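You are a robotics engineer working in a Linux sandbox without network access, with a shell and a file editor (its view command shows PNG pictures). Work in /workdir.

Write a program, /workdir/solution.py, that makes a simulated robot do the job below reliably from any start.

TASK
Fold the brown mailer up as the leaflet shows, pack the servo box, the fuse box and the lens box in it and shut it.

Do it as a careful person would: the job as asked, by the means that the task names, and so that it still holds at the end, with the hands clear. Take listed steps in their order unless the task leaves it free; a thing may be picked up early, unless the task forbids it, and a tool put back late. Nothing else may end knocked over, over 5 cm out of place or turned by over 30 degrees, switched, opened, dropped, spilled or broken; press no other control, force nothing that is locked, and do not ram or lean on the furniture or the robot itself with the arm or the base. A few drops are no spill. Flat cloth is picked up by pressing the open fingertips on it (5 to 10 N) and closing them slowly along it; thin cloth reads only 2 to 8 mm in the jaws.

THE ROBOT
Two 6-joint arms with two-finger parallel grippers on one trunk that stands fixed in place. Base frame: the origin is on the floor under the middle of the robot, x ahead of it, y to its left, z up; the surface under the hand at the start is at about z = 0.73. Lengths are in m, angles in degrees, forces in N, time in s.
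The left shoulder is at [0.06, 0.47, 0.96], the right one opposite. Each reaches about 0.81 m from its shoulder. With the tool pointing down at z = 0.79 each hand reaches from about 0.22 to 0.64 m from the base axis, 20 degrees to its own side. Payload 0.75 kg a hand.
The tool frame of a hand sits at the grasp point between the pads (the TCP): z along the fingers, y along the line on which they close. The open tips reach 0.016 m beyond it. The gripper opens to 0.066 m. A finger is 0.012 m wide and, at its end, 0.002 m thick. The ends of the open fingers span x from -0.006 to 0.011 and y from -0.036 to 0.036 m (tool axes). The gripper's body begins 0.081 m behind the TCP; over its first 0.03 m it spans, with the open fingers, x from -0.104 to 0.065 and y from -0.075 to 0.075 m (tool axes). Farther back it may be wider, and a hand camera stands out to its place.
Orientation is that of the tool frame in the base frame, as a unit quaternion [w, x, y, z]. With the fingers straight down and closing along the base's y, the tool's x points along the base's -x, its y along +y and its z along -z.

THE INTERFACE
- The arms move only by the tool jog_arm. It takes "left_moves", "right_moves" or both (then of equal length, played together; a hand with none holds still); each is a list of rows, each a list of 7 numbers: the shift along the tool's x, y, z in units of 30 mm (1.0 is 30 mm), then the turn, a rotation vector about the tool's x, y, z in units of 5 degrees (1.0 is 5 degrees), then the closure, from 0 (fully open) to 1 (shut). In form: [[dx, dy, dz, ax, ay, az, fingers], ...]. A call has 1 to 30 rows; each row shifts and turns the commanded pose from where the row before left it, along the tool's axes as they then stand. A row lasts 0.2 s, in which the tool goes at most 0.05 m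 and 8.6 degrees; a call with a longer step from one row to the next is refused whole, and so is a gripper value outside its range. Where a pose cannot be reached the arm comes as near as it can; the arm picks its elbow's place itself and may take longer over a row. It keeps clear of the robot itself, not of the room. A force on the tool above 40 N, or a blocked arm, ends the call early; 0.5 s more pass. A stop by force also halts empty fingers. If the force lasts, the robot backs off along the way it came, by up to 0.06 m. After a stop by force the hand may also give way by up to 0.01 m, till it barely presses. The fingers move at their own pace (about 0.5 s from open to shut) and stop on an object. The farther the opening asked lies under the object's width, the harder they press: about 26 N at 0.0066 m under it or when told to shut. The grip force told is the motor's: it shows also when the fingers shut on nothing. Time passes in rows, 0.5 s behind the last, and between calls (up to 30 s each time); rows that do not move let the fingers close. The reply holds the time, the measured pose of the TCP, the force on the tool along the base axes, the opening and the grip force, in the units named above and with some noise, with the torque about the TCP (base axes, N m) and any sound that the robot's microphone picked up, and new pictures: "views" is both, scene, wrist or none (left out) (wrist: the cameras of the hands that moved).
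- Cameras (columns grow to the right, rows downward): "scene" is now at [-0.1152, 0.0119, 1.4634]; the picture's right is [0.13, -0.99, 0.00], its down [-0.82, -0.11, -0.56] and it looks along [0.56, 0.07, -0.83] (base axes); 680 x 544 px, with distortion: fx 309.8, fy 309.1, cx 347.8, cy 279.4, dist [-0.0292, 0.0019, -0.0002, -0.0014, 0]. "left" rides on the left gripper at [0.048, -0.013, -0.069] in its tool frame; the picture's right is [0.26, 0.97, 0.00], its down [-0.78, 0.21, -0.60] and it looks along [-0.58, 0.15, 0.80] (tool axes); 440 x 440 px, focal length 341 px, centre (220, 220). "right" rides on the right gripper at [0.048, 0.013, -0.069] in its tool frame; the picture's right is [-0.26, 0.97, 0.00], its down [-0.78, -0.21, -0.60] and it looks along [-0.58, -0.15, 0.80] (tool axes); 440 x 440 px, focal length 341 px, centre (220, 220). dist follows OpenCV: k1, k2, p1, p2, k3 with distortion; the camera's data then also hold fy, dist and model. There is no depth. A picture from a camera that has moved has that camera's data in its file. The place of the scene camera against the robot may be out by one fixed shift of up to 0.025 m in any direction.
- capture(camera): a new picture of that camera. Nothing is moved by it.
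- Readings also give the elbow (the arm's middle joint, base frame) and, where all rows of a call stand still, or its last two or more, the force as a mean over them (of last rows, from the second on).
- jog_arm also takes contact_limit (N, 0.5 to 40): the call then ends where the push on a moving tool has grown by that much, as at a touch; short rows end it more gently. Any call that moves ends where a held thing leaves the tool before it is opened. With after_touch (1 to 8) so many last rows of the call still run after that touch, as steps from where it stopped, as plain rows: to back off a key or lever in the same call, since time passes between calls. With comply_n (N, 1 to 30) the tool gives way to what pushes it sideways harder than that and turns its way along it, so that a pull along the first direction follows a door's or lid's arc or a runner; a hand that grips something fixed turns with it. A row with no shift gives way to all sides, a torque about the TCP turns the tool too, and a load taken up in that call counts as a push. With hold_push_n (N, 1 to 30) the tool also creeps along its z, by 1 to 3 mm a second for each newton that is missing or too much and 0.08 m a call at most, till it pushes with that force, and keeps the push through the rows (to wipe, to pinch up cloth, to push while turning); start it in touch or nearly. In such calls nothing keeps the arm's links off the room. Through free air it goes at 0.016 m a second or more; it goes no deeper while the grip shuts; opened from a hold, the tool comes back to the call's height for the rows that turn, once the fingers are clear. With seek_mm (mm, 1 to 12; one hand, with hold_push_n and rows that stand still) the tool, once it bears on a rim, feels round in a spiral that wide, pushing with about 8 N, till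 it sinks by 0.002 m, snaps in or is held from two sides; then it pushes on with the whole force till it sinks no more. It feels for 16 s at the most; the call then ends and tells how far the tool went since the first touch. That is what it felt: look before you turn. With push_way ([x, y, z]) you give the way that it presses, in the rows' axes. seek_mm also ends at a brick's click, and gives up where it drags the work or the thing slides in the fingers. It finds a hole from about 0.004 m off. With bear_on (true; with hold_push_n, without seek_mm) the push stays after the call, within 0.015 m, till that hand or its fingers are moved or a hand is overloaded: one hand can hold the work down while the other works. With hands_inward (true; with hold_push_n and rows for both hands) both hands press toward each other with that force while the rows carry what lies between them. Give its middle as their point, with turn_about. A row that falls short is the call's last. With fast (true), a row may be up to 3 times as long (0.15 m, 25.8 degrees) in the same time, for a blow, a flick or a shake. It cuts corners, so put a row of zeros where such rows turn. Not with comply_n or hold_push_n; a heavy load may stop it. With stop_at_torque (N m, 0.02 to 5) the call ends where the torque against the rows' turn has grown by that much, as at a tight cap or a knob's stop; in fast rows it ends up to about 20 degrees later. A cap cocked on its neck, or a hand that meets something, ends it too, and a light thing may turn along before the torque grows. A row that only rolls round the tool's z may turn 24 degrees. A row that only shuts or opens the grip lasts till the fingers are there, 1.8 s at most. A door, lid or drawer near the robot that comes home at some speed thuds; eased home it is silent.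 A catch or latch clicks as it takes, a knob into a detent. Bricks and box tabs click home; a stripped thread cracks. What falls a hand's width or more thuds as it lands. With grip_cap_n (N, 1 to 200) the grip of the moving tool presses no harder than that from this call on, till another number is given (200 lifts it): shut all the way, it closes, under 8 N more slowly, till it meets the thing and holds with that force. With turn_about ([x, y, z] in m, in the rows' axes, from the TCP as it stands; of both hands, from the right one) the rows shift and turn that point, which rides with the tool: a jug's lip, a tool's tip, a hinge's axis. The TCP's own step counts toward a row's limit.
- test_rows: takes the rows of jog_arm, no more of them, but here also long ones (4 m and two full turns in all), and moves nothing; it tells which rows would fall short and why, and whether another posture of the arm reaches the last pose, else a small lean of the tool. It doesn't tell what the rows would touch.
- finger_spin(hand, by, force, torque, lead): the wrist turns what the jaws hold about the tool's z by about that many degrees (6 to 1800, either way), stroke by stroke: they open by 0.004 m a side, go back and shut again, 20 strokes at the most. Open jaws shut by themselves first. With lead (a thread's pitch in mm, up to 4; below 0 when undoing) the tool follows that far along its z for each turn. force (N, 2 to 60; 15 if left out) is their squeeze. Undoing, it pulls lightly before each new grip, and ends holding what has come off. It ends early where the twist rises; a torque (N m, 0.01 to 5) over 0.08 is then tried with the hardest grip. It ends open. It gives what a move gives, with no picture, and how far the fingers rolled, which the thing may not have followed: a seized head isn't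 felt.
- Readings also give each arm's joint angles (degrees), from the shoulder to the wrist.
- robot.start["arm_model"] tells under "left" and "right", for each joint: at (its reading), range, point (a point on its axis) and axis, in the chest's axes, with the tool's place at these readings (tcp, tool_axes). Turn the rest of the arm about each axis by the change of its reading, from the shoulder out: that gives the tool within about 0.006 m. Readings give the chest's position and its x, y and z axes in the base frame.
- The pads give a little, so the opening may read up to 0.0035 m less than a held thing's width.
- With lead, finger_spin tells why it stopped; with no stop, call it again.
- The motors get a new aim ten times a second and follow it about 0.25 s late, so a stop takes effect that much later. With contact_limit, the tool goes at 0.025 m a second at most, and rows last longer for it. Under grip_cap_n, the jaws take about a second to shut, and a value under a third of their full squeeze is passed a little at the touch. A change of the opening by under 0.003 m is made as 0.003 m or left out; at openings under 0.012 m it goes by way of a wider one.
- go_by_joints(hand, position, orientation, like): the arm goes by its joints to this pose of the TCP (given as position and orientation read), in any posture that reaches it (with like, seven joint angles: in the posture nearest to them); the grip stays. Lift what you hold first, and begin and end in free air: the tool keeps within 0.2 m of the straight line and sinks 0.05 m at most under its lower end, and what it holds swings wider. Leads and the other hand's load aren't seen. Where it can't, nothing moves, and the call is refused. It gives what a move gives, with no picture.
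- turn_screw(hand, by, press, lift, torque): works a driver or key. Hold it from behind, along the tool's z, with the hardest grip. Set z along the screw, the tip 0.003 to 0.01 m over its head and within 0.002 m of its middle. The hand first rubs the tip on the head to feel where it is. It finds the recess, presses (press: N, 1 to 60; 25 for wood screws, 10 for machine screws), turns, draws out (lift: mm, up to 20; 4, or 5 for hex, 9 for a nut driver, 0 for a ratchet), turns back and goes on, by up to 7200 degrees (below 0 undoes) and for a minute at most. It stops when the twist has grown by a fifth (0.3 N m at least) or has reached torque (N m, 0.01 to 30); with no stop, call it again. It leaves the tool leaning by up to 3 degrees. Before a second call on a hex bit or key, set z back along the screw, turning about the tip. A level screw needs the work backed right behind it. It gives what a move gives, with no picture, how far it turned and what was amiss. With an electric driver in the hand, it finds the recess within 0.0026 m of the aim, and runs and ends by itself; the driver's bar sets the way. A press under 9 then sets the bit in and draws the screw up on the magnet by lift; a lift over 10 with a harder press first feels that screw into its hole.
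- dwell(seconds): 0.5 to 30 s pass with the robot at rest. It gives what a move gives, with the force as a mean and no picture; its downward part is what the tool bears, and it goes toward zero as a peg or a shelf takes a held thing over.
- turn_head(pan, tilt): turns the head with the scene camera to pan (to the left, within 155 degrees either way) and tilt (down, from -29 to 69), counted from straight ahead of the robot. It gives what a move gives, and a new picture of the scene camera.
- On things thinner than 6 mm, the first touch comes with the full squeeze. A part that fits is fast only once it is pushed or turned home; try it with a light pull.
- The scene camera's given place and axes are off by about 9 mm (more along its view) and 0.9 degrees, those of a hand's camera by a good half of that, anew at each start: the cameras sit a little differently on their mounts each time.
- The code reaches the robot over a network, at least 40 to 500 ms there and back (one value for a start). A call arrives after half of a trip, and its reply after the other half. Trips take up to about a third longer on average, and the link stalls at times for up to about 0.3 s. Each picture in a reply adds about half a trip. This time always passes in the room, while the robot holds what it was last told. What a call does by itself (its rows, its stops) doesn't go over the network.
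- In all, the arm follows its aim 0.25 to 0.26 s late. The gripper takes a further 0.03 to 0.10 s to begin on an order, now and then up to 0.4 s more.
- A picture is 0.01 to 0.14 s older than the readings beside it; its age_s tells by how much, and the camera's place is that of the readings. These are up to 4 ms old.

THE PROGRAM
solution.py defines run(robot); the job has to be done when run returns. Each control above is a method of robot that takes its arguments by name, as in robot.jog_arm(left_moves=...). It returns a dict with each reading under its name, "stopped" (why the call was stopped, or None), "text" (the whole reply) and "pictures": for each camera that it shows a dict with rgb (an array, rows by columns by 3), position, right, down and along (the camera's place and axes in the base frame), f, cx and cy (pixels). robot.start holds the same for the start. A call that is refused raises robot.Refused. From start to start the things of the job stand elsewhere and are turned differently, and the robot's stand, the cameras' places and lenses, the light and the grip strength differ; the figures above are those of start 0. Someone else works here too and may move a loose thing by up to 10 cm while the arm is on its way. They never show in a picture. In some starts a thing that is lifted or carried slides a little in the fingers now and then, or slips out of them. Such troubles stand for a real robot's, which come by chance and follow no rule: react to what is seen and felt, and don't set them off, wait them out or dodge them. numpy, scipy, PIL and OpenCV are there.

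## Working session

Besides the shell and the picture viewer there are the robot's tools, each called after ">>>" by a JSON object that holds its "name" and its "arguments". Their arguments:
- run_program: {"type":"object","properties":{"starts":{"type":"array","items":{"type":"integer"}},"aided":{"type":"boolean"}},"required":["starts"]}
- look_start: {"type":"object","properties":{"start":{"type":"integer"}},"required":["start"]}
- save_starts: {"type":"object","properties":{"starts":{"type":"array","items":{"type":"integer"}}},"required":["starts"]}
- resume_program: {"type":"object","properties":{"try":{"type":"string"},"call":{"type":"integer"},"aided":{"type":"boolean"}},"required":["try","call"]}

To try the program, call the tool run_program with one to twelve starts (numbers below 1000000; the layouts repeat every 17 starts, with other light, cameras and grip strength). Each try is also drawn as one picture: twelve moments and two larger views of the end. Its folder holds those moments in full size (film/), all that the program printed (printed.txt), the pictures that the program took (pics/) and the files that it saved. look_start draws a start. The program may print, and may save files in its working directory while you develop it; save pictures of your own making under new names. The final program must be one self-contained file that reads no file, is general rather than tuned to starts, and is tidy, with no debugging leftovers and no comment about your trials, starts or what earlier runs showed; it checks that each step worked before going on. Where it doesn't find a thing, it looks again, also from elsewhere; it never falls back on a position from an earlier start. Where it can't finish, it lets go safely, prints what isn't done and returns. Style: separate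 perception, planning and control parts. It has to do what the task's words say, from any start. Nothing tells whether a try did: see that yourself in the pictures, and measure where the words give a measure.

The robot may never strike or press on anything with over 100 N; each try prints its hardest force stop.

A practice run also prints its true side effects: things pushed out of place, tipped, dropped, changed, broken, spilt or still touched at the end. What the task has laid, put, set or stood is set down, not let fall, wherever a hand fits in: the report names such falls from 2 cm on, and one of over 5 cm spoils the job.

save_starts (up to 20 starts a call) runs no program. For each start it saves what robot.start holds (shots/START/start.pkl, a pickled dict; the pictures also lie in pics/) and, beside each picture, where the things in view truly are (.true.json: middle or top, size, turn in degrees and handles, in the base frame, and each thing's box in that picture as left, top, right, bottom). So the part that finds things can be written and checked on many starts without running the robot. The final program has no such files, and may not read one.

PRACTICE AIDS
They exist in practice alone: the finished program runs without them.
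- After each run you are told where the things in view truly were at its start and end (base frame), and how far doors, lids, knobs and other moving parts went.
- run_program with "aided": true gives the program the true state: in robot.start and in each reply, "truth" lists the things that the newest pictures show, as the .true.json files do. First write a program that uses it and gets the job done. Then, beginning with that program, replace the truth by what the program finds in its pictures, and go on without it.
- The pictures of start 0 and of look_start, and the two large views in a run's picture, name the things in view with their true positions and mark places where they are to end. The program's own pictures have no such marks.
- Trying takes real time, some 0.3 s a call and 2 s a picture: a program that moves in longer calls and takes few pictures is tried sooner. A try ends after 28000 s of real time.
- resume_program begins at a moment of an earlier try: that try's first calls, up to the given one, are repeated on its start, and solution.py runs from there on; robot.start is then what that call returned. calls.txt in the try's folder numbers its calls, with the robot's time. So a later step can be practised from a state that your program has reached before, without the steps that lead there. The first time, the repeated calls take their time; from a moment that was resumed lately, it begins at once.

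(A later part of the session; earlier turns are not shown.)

>>> {"name": "run_program", "arguments": {"starts": [323,324,325,326,327,328,329,330,331,332,333,334]}}

```text
start 323: the program ran to its end; ended at 2079 s after 854 calls; force stops 1, the hardest at 40 N; side effects: none; picture: runs/112_start323/film.png
truly, at the start (base frame, m): brown mailer middle [0.343, 0.106, 0.731], turned -91.0 degrees; servo box middle [0.516, -0.097, 0.739], turned -16.0 degrees; brown mailer inside top [0.347, 0.106, 0.733], turned -91.0 degrees; fuse box middle [0.496, 0.279, 0.739], turned 172.0 degrees; lens box middle [0.447, 0.362, 0.739], turned -115.0 degrees; brown mailer right outer wall middle [0.341, -0.017, 0.731], turned to -0.0 degrees (shut 90.0, open 0.0); brown mailer right wall top middle [0.34, -0.05, 0.731], turned to 0.0 degrees (shut 90.0, open 0.0); brown mailer right inner wall middle [0.34, -0.082, 0.731], turned to 0.0 degrees (shut 90.0, open 0.0); brown mailer right back ear middle [0.426, -0.01, 0.731], turned to 0.0 degrees (shut 90.0, open 0.0); brown mailer right front ear middle [0.256, -0.008, 0.731], turned to -0.0 degrees (shut 90.0, open 0.0); brown mailer back wall middle [0.429, 0.105, 0.731], turned to -0.0 degrees (shut 90.0, open 0.0); brown mailer front wall middle [0.257, 0.107, 0.731], turned to 0.0 degrees (shut 90.0, open 0.0); brown mailer right lid wing middle [0.512, 0.0, 0.731], turned to 0.0 degrees (shut 90.0, open 0.0); measuring glass middle [0.405, 0.48, 0.763], turned -70.0 degrees; brown mailer lid middle [0.513, 0.104, 0.731], turned to -0.0 degrees (shut 90.0, open 0.0); brown mailer left inner wall middle [0.345, 0.294, 0.731], turned to 0.0 degrees (shut 90.0, open 0.0)
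truly, at the end (base frame, m): measuring glass middle [0.405, 0.48, 0.763], turned -70.0 degrees; hopper cover middle [0.3, 0.545, 0.742], turned -90.0 degrees; glass cradle middle [0.51, 0.485, 0.742], turned -90.0 degrees; clamp knob middle [0.28, 0.665, 0.741], turned -90.0 degrees; swing arm middle [0.359, 0.662, 0.741], turned -96.0 degrees; brown mailer left wall top middle [0.394, 0.108, 0.791], turned to 89.7 degrees (shut 90.0, open 0.0); brown mailer left outer wall middle [0.394, 0.111, 0.761], turned to 89.5 degrees (shut 90.0, open 0.0); brown mailer left inner wall middle [0.394, 0.104, 0.762], turned to 89.6 degrees (shut 90.0, open 0.0); brown mailer left lid wing middle [0.394, 0.097, 0.767], turned to 96.0 degrees (shut 90.0, open 0.0); brown mailer right wall top middle [0.388, -0.073, 0.791], turned to 89.4 degrees (shut 90.0, open 0.0); brown mailer right outer wall middle [0.388, -0.076, 0.761], turned to 89.5 degrees (shut 90.0, open 0.0); brown mailer right inner wall middle [0.388, -0.069, 0.762], turned to 90.0 degrees (shut 90.0, open 0.0); stand base middle [0.49, 0.655, 0.741], turned -90.0 degrees; brown mailer front wall middle [0.334, 0.019, 0.761], turned to 89.5 degrees (shut 90.0, open 0.0); brown mailer tuck flap middle [0.337, 0.019, 0.76], turned to 88.1 degrees (shut 90.0, open 0.0); brown mailer lid middle [0.391, 0.017, 0.788], turned to 91.5 degrees (shut 90.0, open 0.0)
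truly, parts that move: brown mailer right outer wall turns from 90 (shut) to 0 (open) degrees: -0 at the start, -4 to 90.8 on the way, 89.5 at the end; brown mailer right wall top turns from 90 (shut) to 0 (open) degrees: 0 at the start, -0.8 to 98.6 on the way, 89.4 at the end; brown mailer right inner wall turns from 90 (shut) to 0 (open) degrees: 0 at the start, 0 to 109 on the way, 90 at the end; brown mailer right back ear turns from 90 (shut) to 0 (open) degrees: 0 at the start, -3.6 to 154 on the way, 89.5 at the end; brown mailer right front ear turns from 90 (shut) to 0 (open) degrees: -0 at the start, -0.3 to 168.6 on the way, 89.7 at the end; brown mailer back wall turns from 90 (shut) to 0 (open) degrees: -0 at the start, -0.1 to 91.3 on the way, 90.9 at the end; brown mailer front wall turns from 90 (shut) to 0 (open) degrees: 0 at the start, 0 to 134.5 on the way, 89.5 at the end; brown mailer right lid wing turns from 90 (shut) to 0 (open) degrees: 0 at the start, 0 to 172 on the way, 96.7 at the end
While trying to fold the left inner part: a move was cut short (stopped in row 7 (left hand): the force on the tool passed its limit at 40 N (the readings are from after the stop); the commanded pose is now the measured one).
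The mailer is folded, packed and shut.

start 324: the program ran to its end; ended at 1794 s after 793 calls; force stops 0; side effects: none; picture: runs/112_start324/film.png
truly, at the start (base frame, m): brown mailer middle [0.271, 0.008, 0.731], turned -80.0 degrees; servo box middle [0.427, -0.267, 0.739], turned 32.0 degrees; brown mailer inside top [0.275, 0.009, 0.733], turned -80.0 degrees; fuse box middle [0.394, 0.261, 0.739], turned 176.0 degrees; lens box middle [0.242, 0.288, 0.739], turned 130.0 degrees; glass cradle middle [0.46, 0.385, 0.742], turned -90.0 degrees; measuring glass middle [0.355, 0.38, 0.763], turned -70.0 degrees; brown mailer left lid wing middle [0.422, 0.139, 0.731], turned to 0.0 degrees (shut 90.0, open 0.0); brown mailer left back ear middle [0.335, 0.135, 0.731], turned to 0.0 degrees (shut 90.0, open 0.0); parcel tape roll middle [0.68, 0.24, 0.754], turned 90.0 degrees; brown mailer right outer wall middle [0.291, -0.113, 0.731], turned to -0.0 degrees (shut 90.0, open 0.0); brown mailer right wall top middle [0.297, -0.146, 0.731], turned to 0.0 degrees (shut 90.0, open 0.0); brown mailer left inner wall middle [0.24, 0.194, 0.731], turned to 0.0 degrees (shut 90.0, open 0.0); brown mailer right front ear middle [0.206, -0.119, 0.731], turned to -0.0 degrees (shut 90.0, open 0.0); brown mailer tuck flap middle [0.519, 0.05, 0.731], turned to -0.0 degrees (shut 90.0, open 0.0); brown mailer left wall top middle [0.245, 0.162, 0.731], turned to 0.0 degrees (shut 90.0, open 0.0)
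truly, at the end (base frame, m): brown mailer middle [0.379, -0.032, 0.731], turned -88.0 degrees; servo box middle [0.385, -0.062, 0.742], turned -176.0 degrees; brown mailer inside top [0.383, -0.032, 0.733], turned -88.0 degrees; fuse box middle [0.407, -0.001, 0.742], turned 90.0 degrees; lens box middle [0.36, -0.004, 0.742], turned -88.0 degrees; measuring glass middle [0.355, 0.38, 0.763], turned -70.0 degrees; hopper cover middle [0.25, 0.445, 0.742], turned -90.0 degrees; clamp knob middle [0.23, 0.565, 0.741], turned -90.0 degrees; swing arm middle [0.309, 0.562, 0.741], turned -96.0 degrees; glass cradle middle [0.46, 0.385, 0.742], turned -90.0 degrees; stand base middle [0.44, 0.555, 0.741], turned -90.0 degrees; brown mailer right wall top middle [0.382, -0.123, 0.791], turned to 89.0 degrees (shut 90.0, open 0.0); brown mailer right outer wall middle [0.382, -0.126, 0.761], turned to 89.5 degrees (shut 90.0, open 0.0); brown mailer right inner wall middle [0.382, -0.119, 0.762], turned to 90.3 degrees (shut 90.0, open 0.0); brown mailer right lid wing middle [0.382, -0.112, 0.767], turned to 96.3 degrees (shut 90.0, open 0.0); brown mailer right back ear middle [0.413, -0.122, 0.759], turned to 89.5 degrees (shut 90.0, open 0.0)
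truly, parts that move: brown mailer left lid wing turns from 90 (shut) to 0 (open) degrees: 0 at the start, 0 to 172 on the way, 96.1 at the end; brown mailer left back ear turns from 90 (shut) to 0 (open) degrees: 0 at the start, -3.5 to 153.8 on the way, 89.5 at the end; brown mailer right outer wall turns from 90 (shut) to 0 (open) degrees: -0 at the start, -0.2 to 90.6 on the way, 89.5 at the end; brown mailer right wall top turns from 90 (shut) to 0 (open) degrees: 0 at the start, -0.5 to 98.3 on the way, 89 at the end; brown mailer left inner wall turns from 90 (shut) to 0 (open) degrees: 0 at the start, 0 to 109.9 on the way, 89.3 at the end; brown mailer right front ear turns from 90 (shut) to 0 (open) degrees: -0 at the start, -0.4 to 159.8 on the way, 89.5 at the end; brown mailer tuck flap turns from 90 (shut) to 0 (open) degrees: -0 at the start, -0 to 105.1 on the way, 88.2 at the end; brown mailer left wall top turns from 90 (shut) to 0 (open) degrees: 0 at the start, -0.5 to 98.2 on the way, 90 at the end
The mailer is folded, packed and shut.

start 325: the program ran to its end; ended at 2244 s after 863 calls; force stops 0; side effects: none; picture: runs/112_start325/film.png
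truly, at the start (base frame, m): brown mailer middle [0.318, -0.034, 0.731], turned -114.0 degrees; servo box middle [0.349, -0.276, 0.739], turned 32.0 degrees; brown mailer inside top [0.322, -0.036, 0.733], turned -114.0 degrees; fuse box middle [0.408, 0.239, 0.739], turned 119.0 degrees; lens box middle [0.269, 0.169, 0.739], turned 66.0 degrees; brown mailer right back ear middle [0.349, -0.174, 0.731], turned to 0.0 degrees (shut 90.0, open 0.0); brown mailer right lid wing middle [0.433, -0.199, 0.731], turned to 0.0 degrees (shut 90.0, open 0.0); brown mailer right outer wall middle [0.269, -0.147, 0.731], turned to -0.0 degrees (shut 90.0, open 0.0); brown mailer back wall middle [0.397, -0.069, 0.731], turned to -0.0 degrees (shut 90.0, open 0.0); brown mailer right wall top middle [0.255, -0.177, 0.731], turned to 0.0 degrees (shut 90.0, open 0.0); brown mailer lid middle [0.474, -0.103, 0.731], turned to -0.0 degrees (shut 90.0, open 0.0); brown mailer right inner wall middle [0.242, -0.206, 0.731], turned to 0.0 degrees (shut 90.0, open 0.0); brown mailer left inner wall middle [0.395, 0.138, 0.731], turned to 0.0 degrees (shut 90.0, open 0.0); brown mailer left wall top middle [0.382, 0.108, 0.731], turned to 0.0 degrees (shut 90.0, open 0.0); brown mailer tuck flap middle [0.548, -0.136, 0.731], turned to -0.0 degrees (shut 90.0, open 0.0); brown mailer left outer wall middle [0.368, 0.078, 0.731], turned to -0.0 degrees (shut 90.0, open 0.0)
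truly, at the end (base frame, m): brown mailer middle [0.372, -0.029, 0.731], turned -90.0 degrees; servo box middle [0.376, -0.062, 0.742], turned -177.0 degrees; brown mailer inside top [0.376, -0.029, 0.733], turned -90.0 degrees; fuse box middle [0.397, -0.002, 0.742], turned -91.0 degrees; lens box middle [0.353, -0.003, 0.742], turned 90.0 degrees; measuring glass middle [0.355, 0.38, 0.763], turned -70.0 degrees; hopper cover middle [0.25, 0.445, 0.742], turned -90.0 degrees; clamp knob middle [0.23, 0.565, 0.741], turned -90.0 degrees; swing arm middle [0.309, 0.562, 0.741], turned -96.0 degrees; glass cradle middle [0.46, 0.385, 0.742], turned -90.0 degrees; stand base middle [0.44, 0.555, 0.741], turned -90.0 degrees; brown mailer right wall top middle [0.372, -0.12, 0.791], turned to 89.3 degrees (shut 90.0, open 0.0); brown mailer right outer wall middle [0.372, -0.123, 0.761], turned to 89.5 degrees (shut 90.0, open 0.0); brown mailer right inner wall middle [0.372, -0.116, 0.762], turned to 90.0 degrees (shut 90.0, open 0.0); brown mailer right lid wing middle [0.373, -0.108, 0.767], turned to 97.9 degrees (shut 90.0, open 0.0); brown mailer right back ear middle [0.403, -0.119, 0.759], turned to 89.5 degrees (shut 90.0, open 0.0)
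truly, parts that move: brown mailer right back ear turns from 90 (shut) to 0 (open) degrees: 0 at the start, -1.2 to 148.8 on the way, 89.5 at the end; brown mailer right lid wing turns from 90 (shut) to 0 (open) degrees: 0 at the start, -22.6 to 172 on the way, 97.9 at the end; brown mailer right outer wall turns from 90 (shut) to 0 (open) degrees: -0 at the start, -0.3 to 90.6 on the way, 89.5 at the end; brown mailer back wall turns from 90 (shut) to 0 (open) degrees: -0 at the start, -0.1 to 137.1 on the way, 90.9 at the end; brown mailer right wall top turns from 90 (shut) to 0 (open) degrees: 0 at the start, -2.4 to 98.2 on the way, 89.3 at the end; brown mailer lid turns from 90 (shut) to 0 (open) degrees: -0 at the start, -2.7 to 91.5 on the way, 91.5 at the end; brown mailer right inner wall turns from 90 (shut) to 0 (open) degrees: 0 at the start, 0 to 108.8 on the way, 90 at the end; brown mailer left inner wall turns from 90 (shut) to 0 (open) degrees: 0 at the start, 0 to 109.8 on the way, 87.3 at the end
The mailer is folded, packed and shut.

start 326: the program ran to its end; ended at 2013 s after 791 calls; force stops 0; side effects: none; picture: runs/112_start326/film.png
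truly, at the start (base frame, m): brown mailer middle [0.277, 0.036, 0.731], turned -106.0 degrees; servo box middle [0.373, -0.202, 0.739], turned -158.0 degrees; brown mailer inside top [0.281, 0.035, 0.733], turned -106.0 degrees; fuse box middle [0.292, 0.298, 0.739], turned -170.0 degrees; lens box middle [0.476, 0.29, 0.739], turned 120.0 degrees; measuring glass middle [0.355, 0.43, 0.763], turned -70.0 degrees; glass cradle middle [0.46, 0.435, 0.742], turned -90.0 degrees; brown mailer right back ear middle [0.327, -0.097, 0.731], turned to 0.0 degrees (shut 90.0, open 0.0); brown mailer back wall middle [0.36, 0.013, 0.731], turned to -0.0 degrees (shut 90.0, open 0.0); brown mailer right lid wing middle [0.413, -0.11, 0.731], turned to 0.0 degrees (shut 90.0, open 0.0); brown mailer lid middle [0.441, -0.01, 0.731], turned to -0.0 degrees (shut 90.0, open 0.0); brown mailer right outer wall middle [0.243, -0.082, 0.731], turned to -0.0 degrees (shut 90.0, open 0.0); brown mailer left inner wall middle [0.329, 0.217, 0.731], turned to 0.0 degrees (shut 90.0, open 0.0); brown mailer right wall top middle [0.234, -0.113, 0.731], turned to 0.0 degrees (shut 90.0, open 0.0); brown mailer left wall top middle [0.32, 0.186, 0.731], turned to 0.0 degrees (shut 90.0, open 0.0); brown mailer right inner wall middle [0.225, -0.145, 0.731], turned to 0.0 degrees (shut 90.0, open 0.0)
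truly, at the end (base frame, m): measuring glass middle [0.355, 0.43, 0.763], turned -70.0 degrees; hopper cover middle [0.25, 0.495, 0.742], turned -90.0 degrees; glass cradle middle [0.46, 0.435, 0.742], turned -90.0 degrees; clamp knob middle [0.23, 0.615, 0.741], turned -90.0 degrees; swing arm middle [0.309, 0.612, 0.741], turned -96.0 degrees; stand base middle [0.44, 0.605, 0.741], turned -90.0 degrees; brown mailer left wall top middle [0.382, 0.109, 0.791], turned to 89.0 degrees (shut 90.0, open 0.0); brown mailer left outer wall middle [0.382, 0.113, 0.761], turned to 89.5 degrees (shut 90.0, open 0.0); brown mailer left inner wall middle [0.382, 0.105, 0.762], turned to 90.3 degrees (shut 90.0, open 0.0); brown mailer left lid wing middle [0.382, 0.098, 0.767], turned to 97.4 degrees (shut 90.0, open 0.0); brown mailer right wall top middle [0.381, -0.071, 0.79], turned to 93.0 degrees (shut 90.0, open 0.0); brown mailer right outer wall middle [0.381, -0.074, 0.761], turned to 89.6 degrees (shut 90.0, open 0.0); brown mailer right inner wall middle [0.381, -0.067, 0.761], turned to 86.3 degrees (shut 90.0, open 0.0); stopper rod middle [0.358, 0.79, 0.806], turned -90.0 degrees; brown mailer lid middle [0.382, 0.019, 0.788], turned to 91.4 degrees (shut 90.0, open 0.0); brown mailer front wall middle [0.325, 0.019, 0.761], turned to 89.4 degrees (shut 90.0, open 0.0)
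truly, parts that move: brown mailer right back ear turns from 90 (shut) to 0 (open) degrees: 0 at the start, -4.8 to 151.7 on the way, 89.5 at the end; brown mailer back wall turns from 90 (shut) to 0 (open) degrees: -0 at the start, -0.1 to 137.9 on the way, 91 at the end; brown mailer right lid wing turns from 90 (shut) to 0 (open) degrees: 0 at the start, 0 to 172 on the way, 97.1 at the end; brown mailer lid turns from 90 (shut) to 0 (open) degrees: -0 at the start, -2.1 to 91.5 on the way, 91.4 at the end; brown mailer right outer wall turns from 90 (shut) to 0 (open) degrees: -0 at the start, -4.1 to 90.7 on the way, 89.6 at the end; brown mailer left inner wall turns from 90 (shut) to 0 (open) degrees: 0 at the start, 0 to 110.7 on the way, 90.3 at the end; brown mailer right wall top turns from 90 (shut) to 0 (open) degrees: 0 at the start, -0.7 to 98.3 on the way, 93 at the end; brown mailer left wall top turns from 90 (shut) to 0 (open) degrees: 0 at the start, -0.4 to 98.3 on the way, 89 at the end
The mailer is folded, packed and shut.

start 327: the program ran to its end; ended at 1892 s after 816 calls; force stops 0; side effects: none; picture: runs/112_start327/film.png
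truly, at the start (base frame, m): brown mailer middle [0.306, 0.06, 0.731], turned -89.0 degrees; servo box middle [0.438, -0.231, 0.739], turned -18.0 degrees; brown mailer inside top [0.31, 0.06, 0.733], turned -89.0 degrees; fuse box middle [0.296, 0.345, 0.739], turned -11.0 degrees; lens box middle [0.403, 0.298, 0.739], turned 87.0 degrees; brown mailer right back ear middle [0.392, -0.054, 0.731], turned to 0.0 degrees (shut 90.0, open 0.0); brown mailer right outer wall middle [0.307, -0.063, 0.731], turned to -0.0 degrees (shut 90.0, open 0.0); brown mailer right wall top middle [0.307, -0.096, 0.731], turned to 0.0 degrees (shut 90.0, open 0.0); brown mailer back wall middle [0.392, 0.061, 0.731], turned to -0.0 degrees (shut 90.0, open 0.0); brown mailer right inner wall middle [0.308, -0.128, 0.731], turned to 0.0 degrees (shut 90.0, open 0.0); brown mailer right lid wing middle [0.478, -0.042, 0.731], turned to 0.0 degrees (shut 90.0, open 0.0); brown mailer right front ear middle [0.222, -0.056, 0.731], turned to -0.0 degrees (shut 90.0, open 0.0); brown mailer left inner wall middle [0.304, 0.248, 0.731], turned to 0.0 degrees (shut 90.0, open 0.0); measuring glass middle [0.405, 0.43, 0.763], turned -70.0 degrees; brown mailer left back ear middle [0.39, 0.175, 0.731], turned to 0.0 degrees (shut 90.0, open 0.0); brown mailer left wall top middle [0.305, 0.216, 0.731], turned to 0.0 degrees (shut 90.0, open 0.0)
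truly, at the end (base frame, m): brown mailer middle [0.366, 0.021, 0.731], turned -87.0 degrees; measuring glass middle [0.405, 0.43, 0.763], turned -70.0 degrees; hopper cover middle [0.3, 0.495, 0.742], turned -90.0 degrees; clamp knob middle [0.28, 0.615, 0.741], turned -90.0 degrees; swing arm middle [0.359, 0.612, 0.741], turned -96.0 degrees; glass cradle middle [0.51, 0.435, 0.742], turned -90.0 degrees; brown mailer left wall top middle [0.361, 0.111, 0.791], turned to 88.9 degrees (shut 90.0, open 0.0); brown mailer left outer wall middle [0.361, 0.114, 0.761], turned to 89.5 degrees (shut 90.0, open 0.0); brown mailer left inner wall middle [0.361, 0.107, 0.762], turned to 90.4 degrees (shut 90.0, open 0.0); brown mailer left lid wing middle [0.362, 0.1, 0.767], turned to 95.8 degrees (shut 90.0, open 0.0); stand base middle [0.49, 0.605, 0.741], turned -90.0 degrees; brown mailer right wall top middle [0.371, -0.069, 0.79], turned to 91.7 degrees (shut 90.0, open 0.0); brown mailer right outer wall middle [0.371, -0.073, 0.761], turned to 89.5 degrees (shut 90.0, open 0.0); brown mailer right inner wall middle [0.371, -0.065, 0.761], turned to 87.6 degrees (shut 90.0, open 0.0); brown mailer lid middle [0.366, 0.021, 0.788], turned to 91.5 degrees (shut 90.0, open 0.0); brown mailer front wall middle [0.309, 0.018, 0.761], turned to 89.5 degrees (shut 90.0, open 0.0)
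truly, parts that move: brown mailer right back ear turns from 90 (shut) to 0 (open) degrees: 0 at the start, -3.3 to 152.6 on the way, 89.5 at the end; brown mailer right outer wall turns from 90 (shut) to 0 (open) degrees: -0 at the start, -2.2 to 90.6 on the way, 89.5 at the end; brown mailer right wall top turns from 90 (shut) to 0 (open) degrees: 0 at the start, -0.5 to 98.2 on the way, 91.7 at the end; brown mailer back wall turns from 90 (shut) to 0 (open) degrees: -0 at the start, -0.1 to 136.9 on the way, 90.9 at the end; brown mailer right inner wall turns from 90 (shut) to 0 (open) degrees: 0 at the start, 0 to 107.3 on the way, 87.6 at the end; brown mailer right lid wing turns from 90 (shut) to 0 (open) degrees: 0 at the start, 0 to 172 on the way, 96.2 at the end; brown mailer right front ear turns from 90 (shut) to 0 (open) degrees: -0 at the start, -4.4 to 157 on the way, 89.5 at the end; brown mailer left inner wall turns from 90 (shut) to 0 (open) degrees: 0 at the start, 0 to 109.9 on the way, 90.4 at the end
The mailer is folded, packed and shut.

start 328: the program ran to its end; ended at 1964 s after 807 calls; force stops 0; side effects: none; picture: runs/112_start328/film.png
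truly, at the start (base frame, m): brown mailer middle [0.323, 0.058, 0.731], turned -111.0 degrees; servo box middle [0.375, -0.202, 0.739], turned 12.0 degrees; brown mailer inside top [0.326, 0.056, 0.733], turned -111.0 degrees; fuse box middle [0.525, 0.35, 0.739], turned 27.0 degrees; lens box middle [0.576, 0.161, 0.739], turned -147.0 degrees; brown mailer left inner wall middle [0.39, 0.233, 0.731], turned to 0.0 degrees (shut 90.0, open 0.0); brown mailer left wall top middle [0.378, 0.203, 0.731], turned to 0.0 degrees (shut 90.0, open 0.0); brown mailer right back ear middle [0.361, -0.08, 0.731], turned to 0.0 degrees (shut 90.0, open 0.0); brown mailer right outer wall middle [0.279, -0.057, 0.731], turned to -0.0 degrees (shut 90.0, open 0.0); brown mailer left outer wall middle [0.367, 0.173, 0.731], turned to -0.0 degrees (shut 90.0, open 0.0); brown mailer right wall top middle [0.267, -0.088, 0.731], turned to 0.0 degrees (shut 90.0, open 0.0); brown mailer back wall middle [0.403, 0.027, 0.731], turned to -0.0 degrees (shut 90.0, open 0.0); brown mailer left back ear middle [0.443, 0.135, 0.731], turned to 0.0 degrees (shut 90.0, open 0.0); measuring glass middle [0.405, 0.43, 0.763], turned -70.0 degrees; brown mailer right inner wall middle [0.255, -0.118, 0.731], turned to 0.0 degrees (shut 90.0, open 0.0); brown mailer right lid wing middle [0.445, -0.1, 0.731], turned to 0.0 degrees (shut 90.0, open 0.0)
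truly, at the end (base frame, m): hopper cover middle [0.3, 0.495, 0.742], turned -90.0 degrees; measuring glass middle [0.405, 0.43, 0.763], turned -70.0 degrees; clamp knob middle [0.28, 0.615, 0.741], turned -90.0 degrees; swing arm middle [0.359, 0.612, 0.741], turned -96.0 degrees; glass cradle middle [0.51, 0.435, 0.742], turned -90.0 degrees; brown mailer left wall top middle [0.374, 0.11, 0.791], turned to 88.8 degrees (shut 90.0, open 0.0); brown mailer left outer wall middle [0.374, 0.113, 0.761], turned to 89.5 degrees (shut 90.0, open 0.0); brown mailer left inner wall middle [0.374, 0.106, 0.762], turned to 90.5 degrees (shut 90.0, open 0.0); stand base middle [0.49, 0.605, 0.741], turned -90.0 degrees; brown mailer left lid wing middle [0.375, 0.099, 0.767], turned to 96.9 degrees (shut 90.0, open 0.0); brown mailer right wall top middle [0.372, -0.071, 0.79], turned to 93.0 degrees (shut 90.0, open 0.0); brown mailer right outer wall middle [0.372, -0.074, 0.761], turned to 89.5 degrees (shut 90.0, open 0.0); brown mailer right inner wall middle [0.372, -0.067, 0.761], turned to 86.3 degrees (shut 90.0, open 0.0); brown mailer lid middle [0.373, 0.02, 0.788], turned to 91.5 degrees (shut 90.0, open 0.0); brown mailer front wall middle [0.316, 0.02, 0.761], turned to 89.5 degrees (shut 90.0, open 0.0); stopper rod middle [0.408, 0.79, 0.806], turned -90.0 degrees
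truly, parts that move: brown mailer left inner wall turns from 90 (shut) to 0 (open) degrees: 0 at the start, 0 to 110.5 on the way, 90.5 at the end; brown mailer left wall top turns from 90 (shut) to 0 (open) degrees: 0 at the start, -0.5 to 98.1 on the way, 88.8 at the end; brown mailer right back ear turns from 90 (shut) to 0 (open) degrees: 0 at the start, -3.9 to 152.3 on the way, 89.5 at the end; brown mailer right outer wall turns from 90 (shut) to 0 (open) degrees: -0 at the start, -3.1 to 90.6 on the way, 89.5 at the end; brown mailer left outer wall turns from 90 (shut) to 0 (open) degrees: -0 at the start, -0.2 to 93.1 on the way, 89.5 at the end; brown mailer right wall top turns from 90 (shut) to 0 (open) degrees: 0 at the start, -1.7 to 98.1 on the way, 93 at the end; brown mailer back wall turns from 90 (shut) to 0 (open) degrees: -0 at the start, -0.1 to 137.3 on the way, 90.9 at the end; brown mailer left back ear turns from 90 (shut) to 0 (open) degrees: 0 at the start, -1.2 to 156.2 on the way, 89.5 at the end
The mailer is folded, packed and shut.

start 329: the program ran to its end; ended at 1828 s after 782 calls; force stops 0; side effects: none; picture: runs/112_start329/film.png
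truly, at the start (base frame, m): brown mailer middle [0.344, 0.061, 0.731], turned -100.0 degrees; servo box middle [0.464, -0.163, 0.739], turned 73.0 degrees; brown mailer inside top [0.348, 0.061, 0.733], turned -100.0 degrees; fuse box middle [0.3, 0.353, 0.739], turned -173.0 degrees; lens box middle [0.423, 0.326, 0.739], turned 26.0 degrees; measuring glass middle [0.405, 0.43, 0.763], turned -70.0 degrees; brown mailer left inner wall middle [0.377, 0.247, 0.731], turned to 0.0 degrees (shut 90.0, open 0.0); hopper cover middle [0.3, 0.495, 0.742], turned -90.0 degrees; glass cradle middle [0.51, 0.435, 0.742], turned -90.0 degrees; brown mailer left wall top middle [0.371, 0.215, 0.731], turned to 0.0 degrees (shut 90.0, open 0.0); brown mailer right front ear middle [0.241, -0.037, 0.731], turned to -0.0 degrees (shut 90.0, open 0.0); brown mailer right outer wall middle [0.322, -0.06, 0.731], turned to -0.0 degrees (shut 90.0, open 0.0); brown mailer right wall top middle [0.317, -0.092, 0.731], turned to 0.0 degrees (shut 90.0, open 0.0); brown mailer left outer wall middle [0.366, 0.182, 0.731], turned to -0.0 degrees (shut 90.0, open 0.0); brown mailer front wall middle [0.26, 0.076, 0.731], turned to 0.0 degrees (shut 90.0, open 0.0); brown mailer right inner wall middle [0.311, -0.124, 0.731], turned to 0.0 degrees (shut 90.0, open 0.0)
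truly, at the end (base frame, m): brown mailer middle [0.375, 0.013, 0.731], turned -91.0 degrees; measuring glass middle [0.405, 0.43, 0.763], turned -70.0 degrees; hopper cover middle [0.3, 0.495, 0.742], turned -90.0 degrees; clamp knob middle [0.28, 0.615, 0.741], turned -90.0 degrees; swing arm middle [0.359, 0.612, 0.741], turned -96.0 degrees; glass cradle middle [0.51, 0.435, 0.742], turned -90.0 degrees; brown mailer left wall top middle [0.376, 0.103, 0.791], turned to 89.5 degrees (shut 90.0, open 0.0); stand base middle [0.49, 0.605, 0.741], turned -90.0 degrees; brown mailer left outer wall middle [0.376, 0.107, 0.761], turned to 89.5 degrees (shut 90.0, open 0.0); brown mailer right wall top middle [0.373, -0.077, 0.79], turned to 93.0 degrees (shut 90.0, open 0.0); brown mailer left inner wall middle [0.376, 0.1, 0.762], turned to 89.8 degrees (shut 90.0, open 0.0); brown mailer left lid wing middle [0.376, 0.093, 0.767], turned to 96.4 degrees (shut 90.0, open 0.0); brown mailer right outer wall middle [0.373, -0.08, 0.761], turned to 89.5 degrees (shut 90.0, open 0.0); brown mailer right inner wall middle [0.373, -0.073, 0.761], turned to 86.3 degrees (shut 90.0, open 0.0); stopper rod middle [0.408, 0.79, 0.806], turned -90.0 degrees; brown mailer lid middle [0.375, 0.013, 0.788], turned to 91.5 degrees (shut 90.0, open 0.0)
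truly, parts that move: brown mailer left inner wall turns from 90 (shut) to 0 (open) degrees: 0 at the start, 0 to 106.4 on the way, 89.8 at the end; brown mailer left wall top turns from 90 (shut) to 0 (open) degrees: 0 at the start, -0.6 to 98.3 on the way, 89.5 at the end; brown mailer right front ear turns from 90 (shut) to 0 (open) degrees: -0 at the start, -6.3 to 161.5 on the way, 89.5 at the end; brown mailer right outer wall turns from 90 (shut) to 0 (open) degrees: -0 at the start, -1.7 to 90.6 on the way, 89.5 at the end; brown mailer right wall top turns from 90 (shut) to 0 (open) degrees: 0 at the start, -0.6 to 98.3 on the way, 93 at the end; brown mailer left outer wall turns from 90 (shut) to 0 (open) degrees: -0 at the start, -0.2 to 90.6 on the way, 89.5 at the end; brown mailer front wall turns from 90 (shut) to 0 (open) degrees: 0 at the start, 0 to 139.1 on the way, 89.5 at the end; brown mailer right inner wall turns from 90 (shut) to 0 (open) degrees: 0 at the start, 0 to 107.8 on the way, 86.3 at the end
The mailer is folded, packed and shut.

start 330: the program ran to its end; ended at 2020 s after 866 calls; force stops 0; side effects: none; picture: runs/112_start330/film.png
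truly, at the start (base frame, m): brown mailer middle [0.347, -0.014, 0.731], turned -53.0 degrees; servo box middle [0.503, -0.252, 0.739], turned 179.0 degrees; brown mailer inside top [0.35, -0.012, 0.733], turned -53.0 degrees; fuse box middle [0.31, 0.279, 0.739], turned 149.0 degrees; lens box middle [0.314, 0.212, 0.739], turned -167.0 degrees; brown mailer right outer wall middle [0.42, -0.113, 0.731], turned to -0.0 degrees (shut 90.0, open 0.0); brown mailer right wall top middle [0.44, -0.139, 0.731], turned to 0.0 degrees (shut 90.0, open 0.0); brown mailer right front ear middle [0.348, -0.157, 0.731], turned to -0.0 degrees (shut 90.0, open 0.0); brown mailer right inner wall middle [0.459, -0.165, 0.731], turned to 0.0 degrees (shut 90.0, open 0.0); brown mailer right back ear middle [0.483, -0.055, 0.731], turned to 0.0 degrees (shut 90.0, open 0.0); brown mailer front wall middle [0.278, -0.065, 0.731], turned to 0.0 degrees (shut 90.0, open 0.0); brown mailer back wall middle [0.416, 0.038, 0.731], turned to -0.0 degrees (shut 90.0, open 0.0); brown mailer right lid wing middle [0.546, 0.005, 0.731], turned to 0.0 degrees (shut 90.0, open 0.0); brown mailer lid middle [0.483, 0.088, 0.731], turned to -0.0 degrees (shut 90.0, open 0.0); brown mailer left outer wall middle [0.273, 0.085, 0.731], turned to -0.0 degrees (shut 90.0, open 0.0); brown mailer left front ear middle [0.21, 0.027, 0.731], turned to -0.0 degrees (shut 90.0, open 0.0)
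truly, at the end (base frame, m): brown mailer middle [0.365, -0.082, 0.731], turned -95.0 degrees; servo box middle [0.374, -0.117, 0.742], turned -4.0 degrees; brown mailer inside top [0.369, -0.083, 0.733], turned -95.0 degrees; fuse box middle [0.393, -0.055, 0.742], turned 83.0 degrees; lens box middle [0.348, -0.052, 0.742], turned 85.0 degrees; hopper cover middle [0.3, 0.395, 0.742], turned -90.0 degrees; clamp knob middle [0.28, 0.515, 0.741], turned -90.0 degrees; measuring glass middle [0.405, 0.33, 0.763], turned -70.0 degrees; swing arm middle [0.359, 0.512, 0.741], turned -96.0 degrees; brown mailer right wall top middle [0.358, -0.172, 0.791], turned to 89.0 degrees (shut 90.0, open 0.0); brown mailer right outer wall middle [0.357, -0.176, 0.761], turned to 89.5 degrees (shut 90.0, open 0.0); brown mailer right inner wall middle [0.358, -0.168, 0.762], turned to 90.3 degrees (shut 90.0, open 0.0); brown mailer right lid wing middle [0.359, -0.161, 0.767], turned to 97.2 degrees (shut 90.0, open 0.0); brown mailer right back ear middle [0.389, -0.175, 0.759], turned to 89.5 degrees (shut 90.0, open 0.0); stand base middle [0.49, 0.505, 0.741], turned -90.0 degrees; glass cradle middle [0.51, 0.335, 0.742], turned -90.0 degrees
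truly, parts that move: brown mailer right outer wall turns from 90 (shut) to 0 (open) degrees: -0 at the start, -0.2 to 90.6 on the way, 89.5 at the end; brown mailer right wall top turns from 90 (shut) to 0 (open) degrees: 0 at the start, -0.4 to 98.1 on the way, 89 at the end; brown mailer right front ear turns from 90 (shut) to 0 (open) degrees: -0 at the start, -7.1 to 157.1 on the way, 89.5 at the end; brown mailer right inner wall turns from 90 (shut) to 0 (open) degrees: 0 at the start, 0 to 108.5 on the way, 90.3 at the end; brown mailer right back ear turns from 90 (shut) to 0 (open) degrees: 0 at the start, -1.2 to 151.7 on the way, 89.5 at the end; brown mailer front wall turns from 90 (shut) to 0 (open) degrees: 0 at the start, 0 to 139.9 on the way, 89.5 at the end; brown mailer back wall turns from 90 (shut) to 0 (open) degrees: -0 at the start, -0.1 to 138 on the way, 90.9 at the end; brown mailer right lid wing turns from 90 (shut) to 0 (open) degrees: 0 at the start, -22.5 to 172 on the way, 97.2 at the end
The mailer is folded, packed and shut.

start 331: the program ran to its end; ended at 1907 s after 846 calls; force stops 0; side effects: none; picture: runs/112_start331/film.png
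truly, at the start (base frame, m): brown mailer middle [0.274, 0.084, 0.731], turned -102.0 degrees; servo box middle [0.353, -0.118, 0.739], turned 12.0 degrees; brown mailer inside top [0.278, 0.083, 0.733], turned -102.0 degrees; fuse box middle [0.417, 0.324, 0.739], turned -114.0 degrees; lens box middle [0.312, 0.39, 0.739], turned 62.0 degrees; brown mailer right outer wall middle [0.25, -0.037, 0.731], turned to -0.0 degrees (shut 90.0, open 0.0); brown mailer right back ear middle [0.334, -0.046, 0.731], turned to 0.0 degrees (shut 90.0, open 0.0); brown mailer back wall middle [0.359, 0.066, 0.731], turned to -0.0 degrees (shut 90.0, open 0.0); brown mailer right wall top middle [0.243, -0.069, 0.731], turned to 0.0 degrees (shut 90.0, open 0.0); brown mailer front wall middle [0.191, 0.101, 0.731], turned to 0.0 degrees (shut 90.0, open 0.0); brown mailer right inner wall middle [0.236, -0.101, 0.731], turned to 0.0 degrees (shut 90.0, open 0.0); brown mailer right lid wing middle [0.421, -0.053, 0.731], turned to 0.0 degrees (shut 90.0, open 0.0); brown mailer lid middle [0.441, 0.049, 0.731], turned to -0.0 degrees (shut 90.0, open 0.0); brown mailer left back ear middle [0.381, 0.179, 0.731], turned to 0.0 degrees (shut 90.0, open 0.0); brown mailer left outer wall middle [0.299, 0.204, 0.731], turned to -0.0 degrees (shut 90.0, open 0.0); brown mailer left front ear middle [0.215, 0.213, 0.731], turned to -0.0 degrees (shut 90.0, open 0.0)
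truly, at the end (base frame, m): brown mailer middle [0.375, 0.021, 0.731], turned -87.0 degrees; measuring glass middle [0.305, 0.48, 0.763], turned -70.0 degrees; glass cradle middle [0.41, 0.485, 0.742], turned -90.0 degrees; swing arm middle [0.259, 0.662, 0.741], turned -96.0 degrees; brown mailer left wall top middle [0.37, 0.111, 0.791], turned to 88.9 degrees (shut 90.0, open 0.0); stand base middle [0.39, 0.655, 0.741], turned -90.0 degrees; brown mailer left outer wall middle [0.37, 0.114, 0.761], turned to 89.5 degrees (shut 90.0, open 0.0); brown mailer left inner wall middle [0.371, 0.107, 0.762], turned to 90.4 degrees (shut 90.0, open 0.0); brown mailer left lid wing middle [0.372, 0.1, 0.767], turned to 96.2 degrees (shut 90.0, open 0.0); brown mailer left back ear middle [0.402, 0.112, 0.759], turned to 89.5 degrees (shut 90.0, open 0.0); brown mailer right wall top middle [0.379, -0.069, 0.79], turned to 91.8 degrees (shut 90.0, open 0.0); brown mailer right outer wall middle [0.379, -0.073, 0.761], turned to 89.5 degrees (shut 90.0, open 0.0); brown mailer right inner wall middle [0.379, -0.066, 0.761], turned to 87.5 degrees (shut 90.0, open 0.0); parcel tape roll middle [0.63, 0.34, 0.754], turned 90.0 degrees; brown mailer lid middle [0.375, 0.021, 0.788], turned to 91.5 degrees (shut 90.0, open 0.0); chalk box middle [0.57, -0.182, 0.742], turned -86.0 degrees
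truly, parts that move: brown mailer right outer wall turns from 90 (shut) to 0 (open) degrees: -0 at the start, -5.3 to 90.7 on the way, 89.5 at the end; brown mailer right back ear turns from 90 (shut) to 0 (open) degrees: 0 at the start, -1.7 to 152.2 on the way, 89.5 at the end; brown mailer back wall turns from 90 (shut) to 0 (open) degrees: -0 at the start, -0.1 to 135.7 on the way, 90.9 at the end; brown mailer right wall top turns from 90 (shut) to 0 (open) degrees: 0 at the start, -0.7 to 98.2 on the way, 91.8 at the end; brown mailer front wall turns from 90 (shut) to 0 (open) degrees: 0 at the start, 0 to 137.8 on the way, 89.5 at the end; brown mailer right inner wall turns from 90 (shut) to 0 (open) degrees: 0 at the start, 0 to 110.6 on the way, 87.5 at the end; brown mailer right lid wing turns from 90 (shut) to 0 (open) degrees: 0 at the start, 0 to 172 on the way, 96.6 at the end; brown mailer lid turns from 90 (shut) to 0 (open) degrees: -0 at the start, -1.2 to 91.5 on the way, 91.5 at the end
While trying to lock the left wall: a joint of the right arm is at its end.
The mailer is folded, packed and shut.

start 332: the program ran to its end; ended at 1795 s after 829 calls; force stops 0; side effects: none; picture: runs/112_start332/film.png
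truly, at the start (base frame, m): brown mailer middle [0.279, 0.081, 0.731], turned -121.0 degrees; servo box middle [0.36, -0.196, 0.739], turned -162.0 degrees; brown mailer inside top [0.283, 0.079, 0.733], turned -121.0 degrees; fuse box middle [0.517, 0.248, 0.739], turned -29.0 degrees; lens box middle [0.258, 0.316, 0.739], turned -136.0 degrees; brown mailer right lid wing middle [0.371, -0.097, 0.731], turned to 0.0 degrees (shut 90.0, open 0.0); brown mailer right back ear middle [0.292, -0.061, 0.731], turned to 0.0 degrees (shut 90.0, open 0.0); brown mailer lid middle [0.425, -0.008, 0.731], turned to -0.0 degrees (shut 90.0, open 0.0); brown mailer back wall middle [0.353, 0.036, 0.731], turned to -0.0 degrees (shut 90.0, open 0.0); measuring glass middle [0.355, 0.43, 0.763], turned -70.0 degrees; brown mailer right outer wall middle [0.215, -0.024, 0.731], turned to -0.0 degrees (shut 90.0, open 0.0); brown mailer right wall top middle [0.198, -0.052, 0.731], turned to 0.0 degrees (shut 90.0, open 0.0); brown mailer tuck flap middle [0.493, -0.05, 0.731], turned to -0.0 degrees (shut 90.0, open 0.0); brown mailer right inner wall middle [0.181, -0.08, 0.731], turned to 0.0 degrees (shut 90.0, open 0.0); brown mailer left inner wall middle [0.377, 0.241, 0.731], turned to 0.0 degrees (shut 90.0, open 0.0); brown mailer left wall top middle [0.361, 0.214, 0.731], turned to 0.0 degrees (shut 90.0, open 0.0)
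truly, at the end (base frame, m): brown mailer middle [0.378, 0.018, 0.731], turned -91.0 degrees; measuring glass middle [0.355, 0.43, 0.763], turned -70.0 degrees; hopper cover middle [0.25, 0.495, 0.742], turned -90.0 degrees; glass cradle middle [0.46, 0.435, 0.742], turned -90.0 degrees; clamp knob middle [0.23, 0.615, 0.741], turned -90.0 degrees; swing arm middle [0.309, 0.612, 0.741], turned -96.0 degrees; stand base middle [0.44, 0.605, 0.741], turned -90.0 degrees; brown mailer left wall top middle [0.379, 0.108, 0.791], turned to 90.0 degrees (shut 90.0, open 0.0); brown mailer left outer wall middle [0.379, 0.112, 0.761], turned to 89.5 degrees (shut 90.0, open 0.0); brown mailer left inner wall middle [0.379, 0.104, 0.762], turned to 89.3 degrees (shut 90.0, open 0.0); brown mailer left lid wing middle [0.379, 0.098, 0.767], turned to 96.3 degrees (shut 90.0, open 0.0); brown mailer right wall top middle [0.377, -0.072, 0.79], turned to 93.0 degrees (shut 90.0, open 0.0); brown mailer right outer wall middle [0.377, -0.075, 0.761], turned to 89.5 degrees (shut 90.0, open 0.0); brown mailer right inner wall middle [0.377, -0.068, 0.761], turned to 86.3 degrees (shut 90.0, open 0.0); brown mailer front wall middle [0.321, 0.019, 0.761], turned to 89.4 degrees (shut 90.0, open 0.0); brown mailer lid middle [0.378, 0.018, 0.788], turned to 91.4 degrees (shut 90.0, open 0.0)
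truly, parts that move: brown mailer right lid wing turns from 90 (shut) to 0 (open) degrees: 0 at the start, 0 to 172 on the way, 96 at the end; brown mailer right back ear turns from 90 (shut) to 0 (open) degrees: 0 at the start, -3.8 to 151.5 on the way, 89.5 at the end; brown mailer lid turns from 90 (shut) to 0 (open) degrees: -0 at the start, -1.4 to 91.4 on the way, 91.4 at the end; brown mailer back wall turns from 90 (shut) to 0 (open) degrees: -0 at the start, -0.2 to 137.3 on the way, 91 at the end; brown mailer right outer wall turns from 90 (shut) to 0 (open) degrees: -0 at the start, -2.5 to 90.6 on the way, 89.5 at the end; brown mailer right wall top turns from 90 (shut) to 0 (open) degrees: 0 at the start, -1.2 to 98 on the way, 93 at the end; brown mailer tuck flap turns from 90 (shut) to 0 (open) degrees: -0 at the start, -0.2 to 105 on the way, 88.1 at the end; brown mailer right inner wall turns from 90 (shut) to 0 (open) degrees: 0 at the start, 0 to 107.1 on the way, 86.3 at the end
The mailer is folded, packed and shut.

start 333: the program ran to its end; ended at 1821 s after 793 calls; force stops 0; side effects: none; picture: runs/112_start333/film.png
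truly, at the start (base frame, m): brown mailer middle [0.318, 0.015, 0.731], turned -116.0 degrees; servo box middle [0.341, -0.228, 0.739], turned 113.0 degrees; brown mailer inside top [0.321, 0.014, 0.733], turned -116.0 degrees; fuse box middle [0.52, 0.158, 0.739], turned 13.0 degrees; lens box middle [0.235, 0.292, 0.739], turned -89.0 degrees; brown mailer right outer wall middle [0.264, -0.095, 0.731], turned to -0.0 degrees (shut 90.0, open 0.0); brown mailer right wall top middle [0.25, -0.125, 0.731], turned to 0.0 degrees (shut 90.0, open 0.0); brown mailer right back ear middle [0.344, -0.125, 0.731], turned to 0.0 degrees (shut 90.0, open 0.0); brown mailer right inner wall middle [0.236, -0.154, 0.731], turned to 0.0 degrees (shut 90.0, open 0.0); brown mailer back wall middle [0.395, -0.022, 0.731], turned to -0.0 degrees (shut 90.0, open 0.0); brown mailer front wall middle [0.24, 0.053, 0.731], turned to 0.0 degrees (shut 90.0, open 0.0); brown mailer right lid wing middle [0.427, -0.152, 0.731], turned to 0.0 degrees (shut 90.0, open 0.0); brown mailer lid middle [0.471, -0.059, 0.731], turned to -0.0 degrees (shut 90.0, open 0.0); brown mailer left inner wall middle [0.399, 0.185, 0.731], turned to 0.0 degrees (shut 90.0, open 0.0); measuring glass middle [0.355, 0.38, 0.763], turned -70.0 degrees; brown mailer left wall top middle [0.385, 0.156, 0.731], turned to 0.0 degrees (shut 90.0, open 0.0)
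truly, at the end (base frame, m): brown mailer middle [0.387, -0.031, 0.731], turned -89.0 degrees; servo box middle [0.392, -0.067, 0.742], turned -177.0 degrees; brown mailer inside top [0.391, -0.031, 0.733], turned -89.0 degrees; fuse box middle [0.409, -0.006, 0.742], turned 90.0 degrees; lens box middle [0.367, -0.007, 0.742], turned -88.0 degrees; measuring glass middle [0.355, 0.38, 0.763], turned -70.0 degrees; hopper cover middle [0.25, 0.445, 0.742], turned -90.0 degrees; clamp knob middle [0.23, 0.565, 0.741], turned -90.0 degrees; swing arm middle [0.309, 0.562, 0.741], turned -96.0 degrees; glass cradle middle [0.46, 0.385, 0.742], turned -90.0 degrees; stand base middle [0.44, 0.555, 0.741], turned -90.0 degrees; brown mailer right wall top middle [0.389, -0.121, 0.791], turned to 90.4 degrees (shut 90.0, open 0.0); brown mailer right outer wall middle [0.389, -0.125, 0.761], turned to 89.5 degrees (shut 90.0, open 0.0); brown mailer right inner wall middle [0.389, -0.117, 0.761], turned to 88.9 degrees (shut 90.0, open 0.0); brown mailer right lid wing middle [0.389, -0.11, 0.767], turned to 97.1 degrees (shut 90.0, open 0.0); brown mailer right back ear middle [0.42, -0.12, 0.759], turned to 89.5 degrees (shut 90.0, open 0.0)
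truly, parts that move: brown mailer right outer wall turns from 90 (shut) to 0 (open) degrees: -0 at the start, -0.1 to 90.6 on the way, 89.5 at the end; brown mailer right wall top turns from 90 (shut) to 0 (open) degrees: 0 at the start, -1.3 to 97.8 on the way, 90.4 at the end; brown mailer right back ear turns from 90 (shut) to 0 (open) degrees: 0 at the start, -1.2 to 155.8 on the way, 89.5 at the end; brown mailer right inner wall turns from 90 (shut) to 0 (open) degrees: 0 at the start, 0 to 110.2 on the way, 88.9 at the end; brown mailer back wall turns from 90 (shut) to 0 (open) degrees: -0 at the start, -0 to 137.9 on the way, 90.9 at the end; brown mailer front wall turns from 90 (shut) to 0 (open) degrees: 0 at the start, 0 to 138.5 on the way, 89.5 at the end; brown mailer right lid wing turns from 90 (shut) to 0 (open) degrees: 0 at the start, -22.8 to 172 on the way, 97.1 at the end; brown mailer lid turns from 90 (shut) to 0 (open) degrees: -0 at the start, -1.7 to 91.5 on the way, 91.5 at the end
The mailer is folded, packed and shut.

start 334: the program ran to its end; ended at 2212 s after 834 calls; force stops 0; side effects: none; picture: runs/112_start334/film.png
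truly, at the start (base frame, m): brown mailer middle [0.3, 0.184, 0.731], turned -114.0 degrees; servo box middle [0.326, -0.127, 0.739], turned -19.0 degrees; brown mailer inside top [0.303, 0.182, 0.733], turned -114.0 degrees; fuse box middle [0.284, 0.432, 0.739], turned -134.0 degrees; lens box middle [0.463, 0.411, 0.739], turned 69.0 degrees; brown mailer right back ear middle [0.33, 0.044, 0.731], turned to 0.0 degrees (shut 90.0, open 0.0); brown mailer right wall top middle [0.236, 0.042, 0.731], turned to 0.0 degrees (shut 90.0, open 0.0); brown mailer right outer wall middle [0.249, 0.072, 0.731], turned to -0.0 degrees (shut 90.0, open 0.0); brown mailer right inner wall middle [0.222, 0.012, 0.731], turned to 0.0 degrees (shut 90.0, open 0.0); brown mailer right lid wing middle [0.413, 0.019, 0.731], turned to 0.0 degrees (shut 90.0, open 0.0); brown mailer back wall middle [0.378, 0.148, 0.731], turned to -0.0 degrees (shut 90.0, open 0.0); brown mailer lid middle [0.455, 0.114, 0.731], turned to -0.0 degrees (shut 90.0, open 0.0); brown mailer front wall middle [0.222, 0.219, 0.731], turned to 0.0 degrees (shut 90.0, open 0.0); brown mailer tuck flap middle [0.529, 0.081, 0.731], turned to -0.0 degrees (shut 90.0, open 0.0); brown mailer left inner wall middle [0.377, 0.355, 0.731], turned to 0.0 degrees (shut 90.0, open 0.0); brown mailer left wall top middle [0.364, 0.326, 0.731], turned to 0.0 degrees (shut 90.0, open 0.0)
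truly, at the end (base frame, m): measuring glass middle [0.355, 0.53, 0.763], turned -70.0 degrees; hopper cover middle [0.25, 0.595, 0.742], turned -90.0 degrees; brown mailer left wall top middle [0.38, 0.159, 0.791], turned to 88.8 degrees (shut 90.0, open 0.0); glass cradle middle [0.46, 0.535, 0.742], turned -90.0 degrees; brown mailer left outer wall middle [0.381, 0.162, 0.761], turned to 89.5 degrees (shut 90.0, open 0.0); brown mailer left inner wall middle [0.38, 0.155, 0.762], turned to 90.5 degrees (shut 90.0, open 0.0); brown mailer left lid wing middle [0.381, 0.148, 0.767], turned to 97.4 degrees (shut 90.0, open 0.0); clamp knob middle [0.23, 0.715, 0.741], turned -90.0 degrees; brown mailer front wall middle [0.322, 0.07, 0.761], turned to 89.5 degrees (shut 90.0, open 0.0); brown mailer lid middle [0.379, 0.069, 0.788], turned to 91.5 degrees (shut 90.0, open 0.0); brown mailer tuck flap middle [0.325, 0.07, 0.76], turned to 88.1 degrees (shut 90.0, open 0.0); swing arm middle [0.309, 0.712, 0.741], turned -96.0 degrees; stand base middle [0.44, 0.705, 0.741], turned -90.0 degrees; brown mailer back wall middle [0.435, 0.068, 0.761], turned to 90.9 degrees (shut 90.0, open 0.0); brown mailer right wall top middle [0.377, -0.021, 0.79], turned to 93.0 degrees (shut 90.0, open 0.0); brown mailer right outer wall middle [0.377, -0.025, 0.761], turned to 89.5 degrees (shut 90.0, open 0.0)
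truly, parts that move: brown mailer right back ear turns from 90 (shut) to 0 (open) degrees: 0 at the start, -4.3 to 152.9 on the way, 89.5 at the end; brown mailer right wall top turns from 90 (shut) to 0 (open) degrees: 0 at the start, -0.8 to 98.2 on the way, 93 at the end; brown mailer right outer wall turns from 90 (shut) to 0 (open) degrees: -0 at the start, -3.5 to 90.6 on the way, 89.5 at the end; brown mailer right inner wall turns from 90 (shut) to 0 (open) degrees: 0 at the start, 0 to 106.8 on the way, 86.3 at the end; brown mailer right lid wing turns from 90 (shut) to 0 (open) degrees: 0 at the start, 0 to 172 on the way, 97.8 at the end; brown mailer back wall turns from 90 (shut) to 0 (open) degrees: -0 at the start, -0.2 to 137.6 on the way, 90.9 at the end; brown mailer lid turns from 90 (shut) to 0 (open) degrees: -0 at the start, -2.5 to 91.5 on the way, 91.5 at the end; brown mailer front wall turns from 90 (shut) to 0 (open) degrees: 0 at the start, 0 to 137.7 on the way, 89.5 at the end
The mailer is folded, packed and shut.
```

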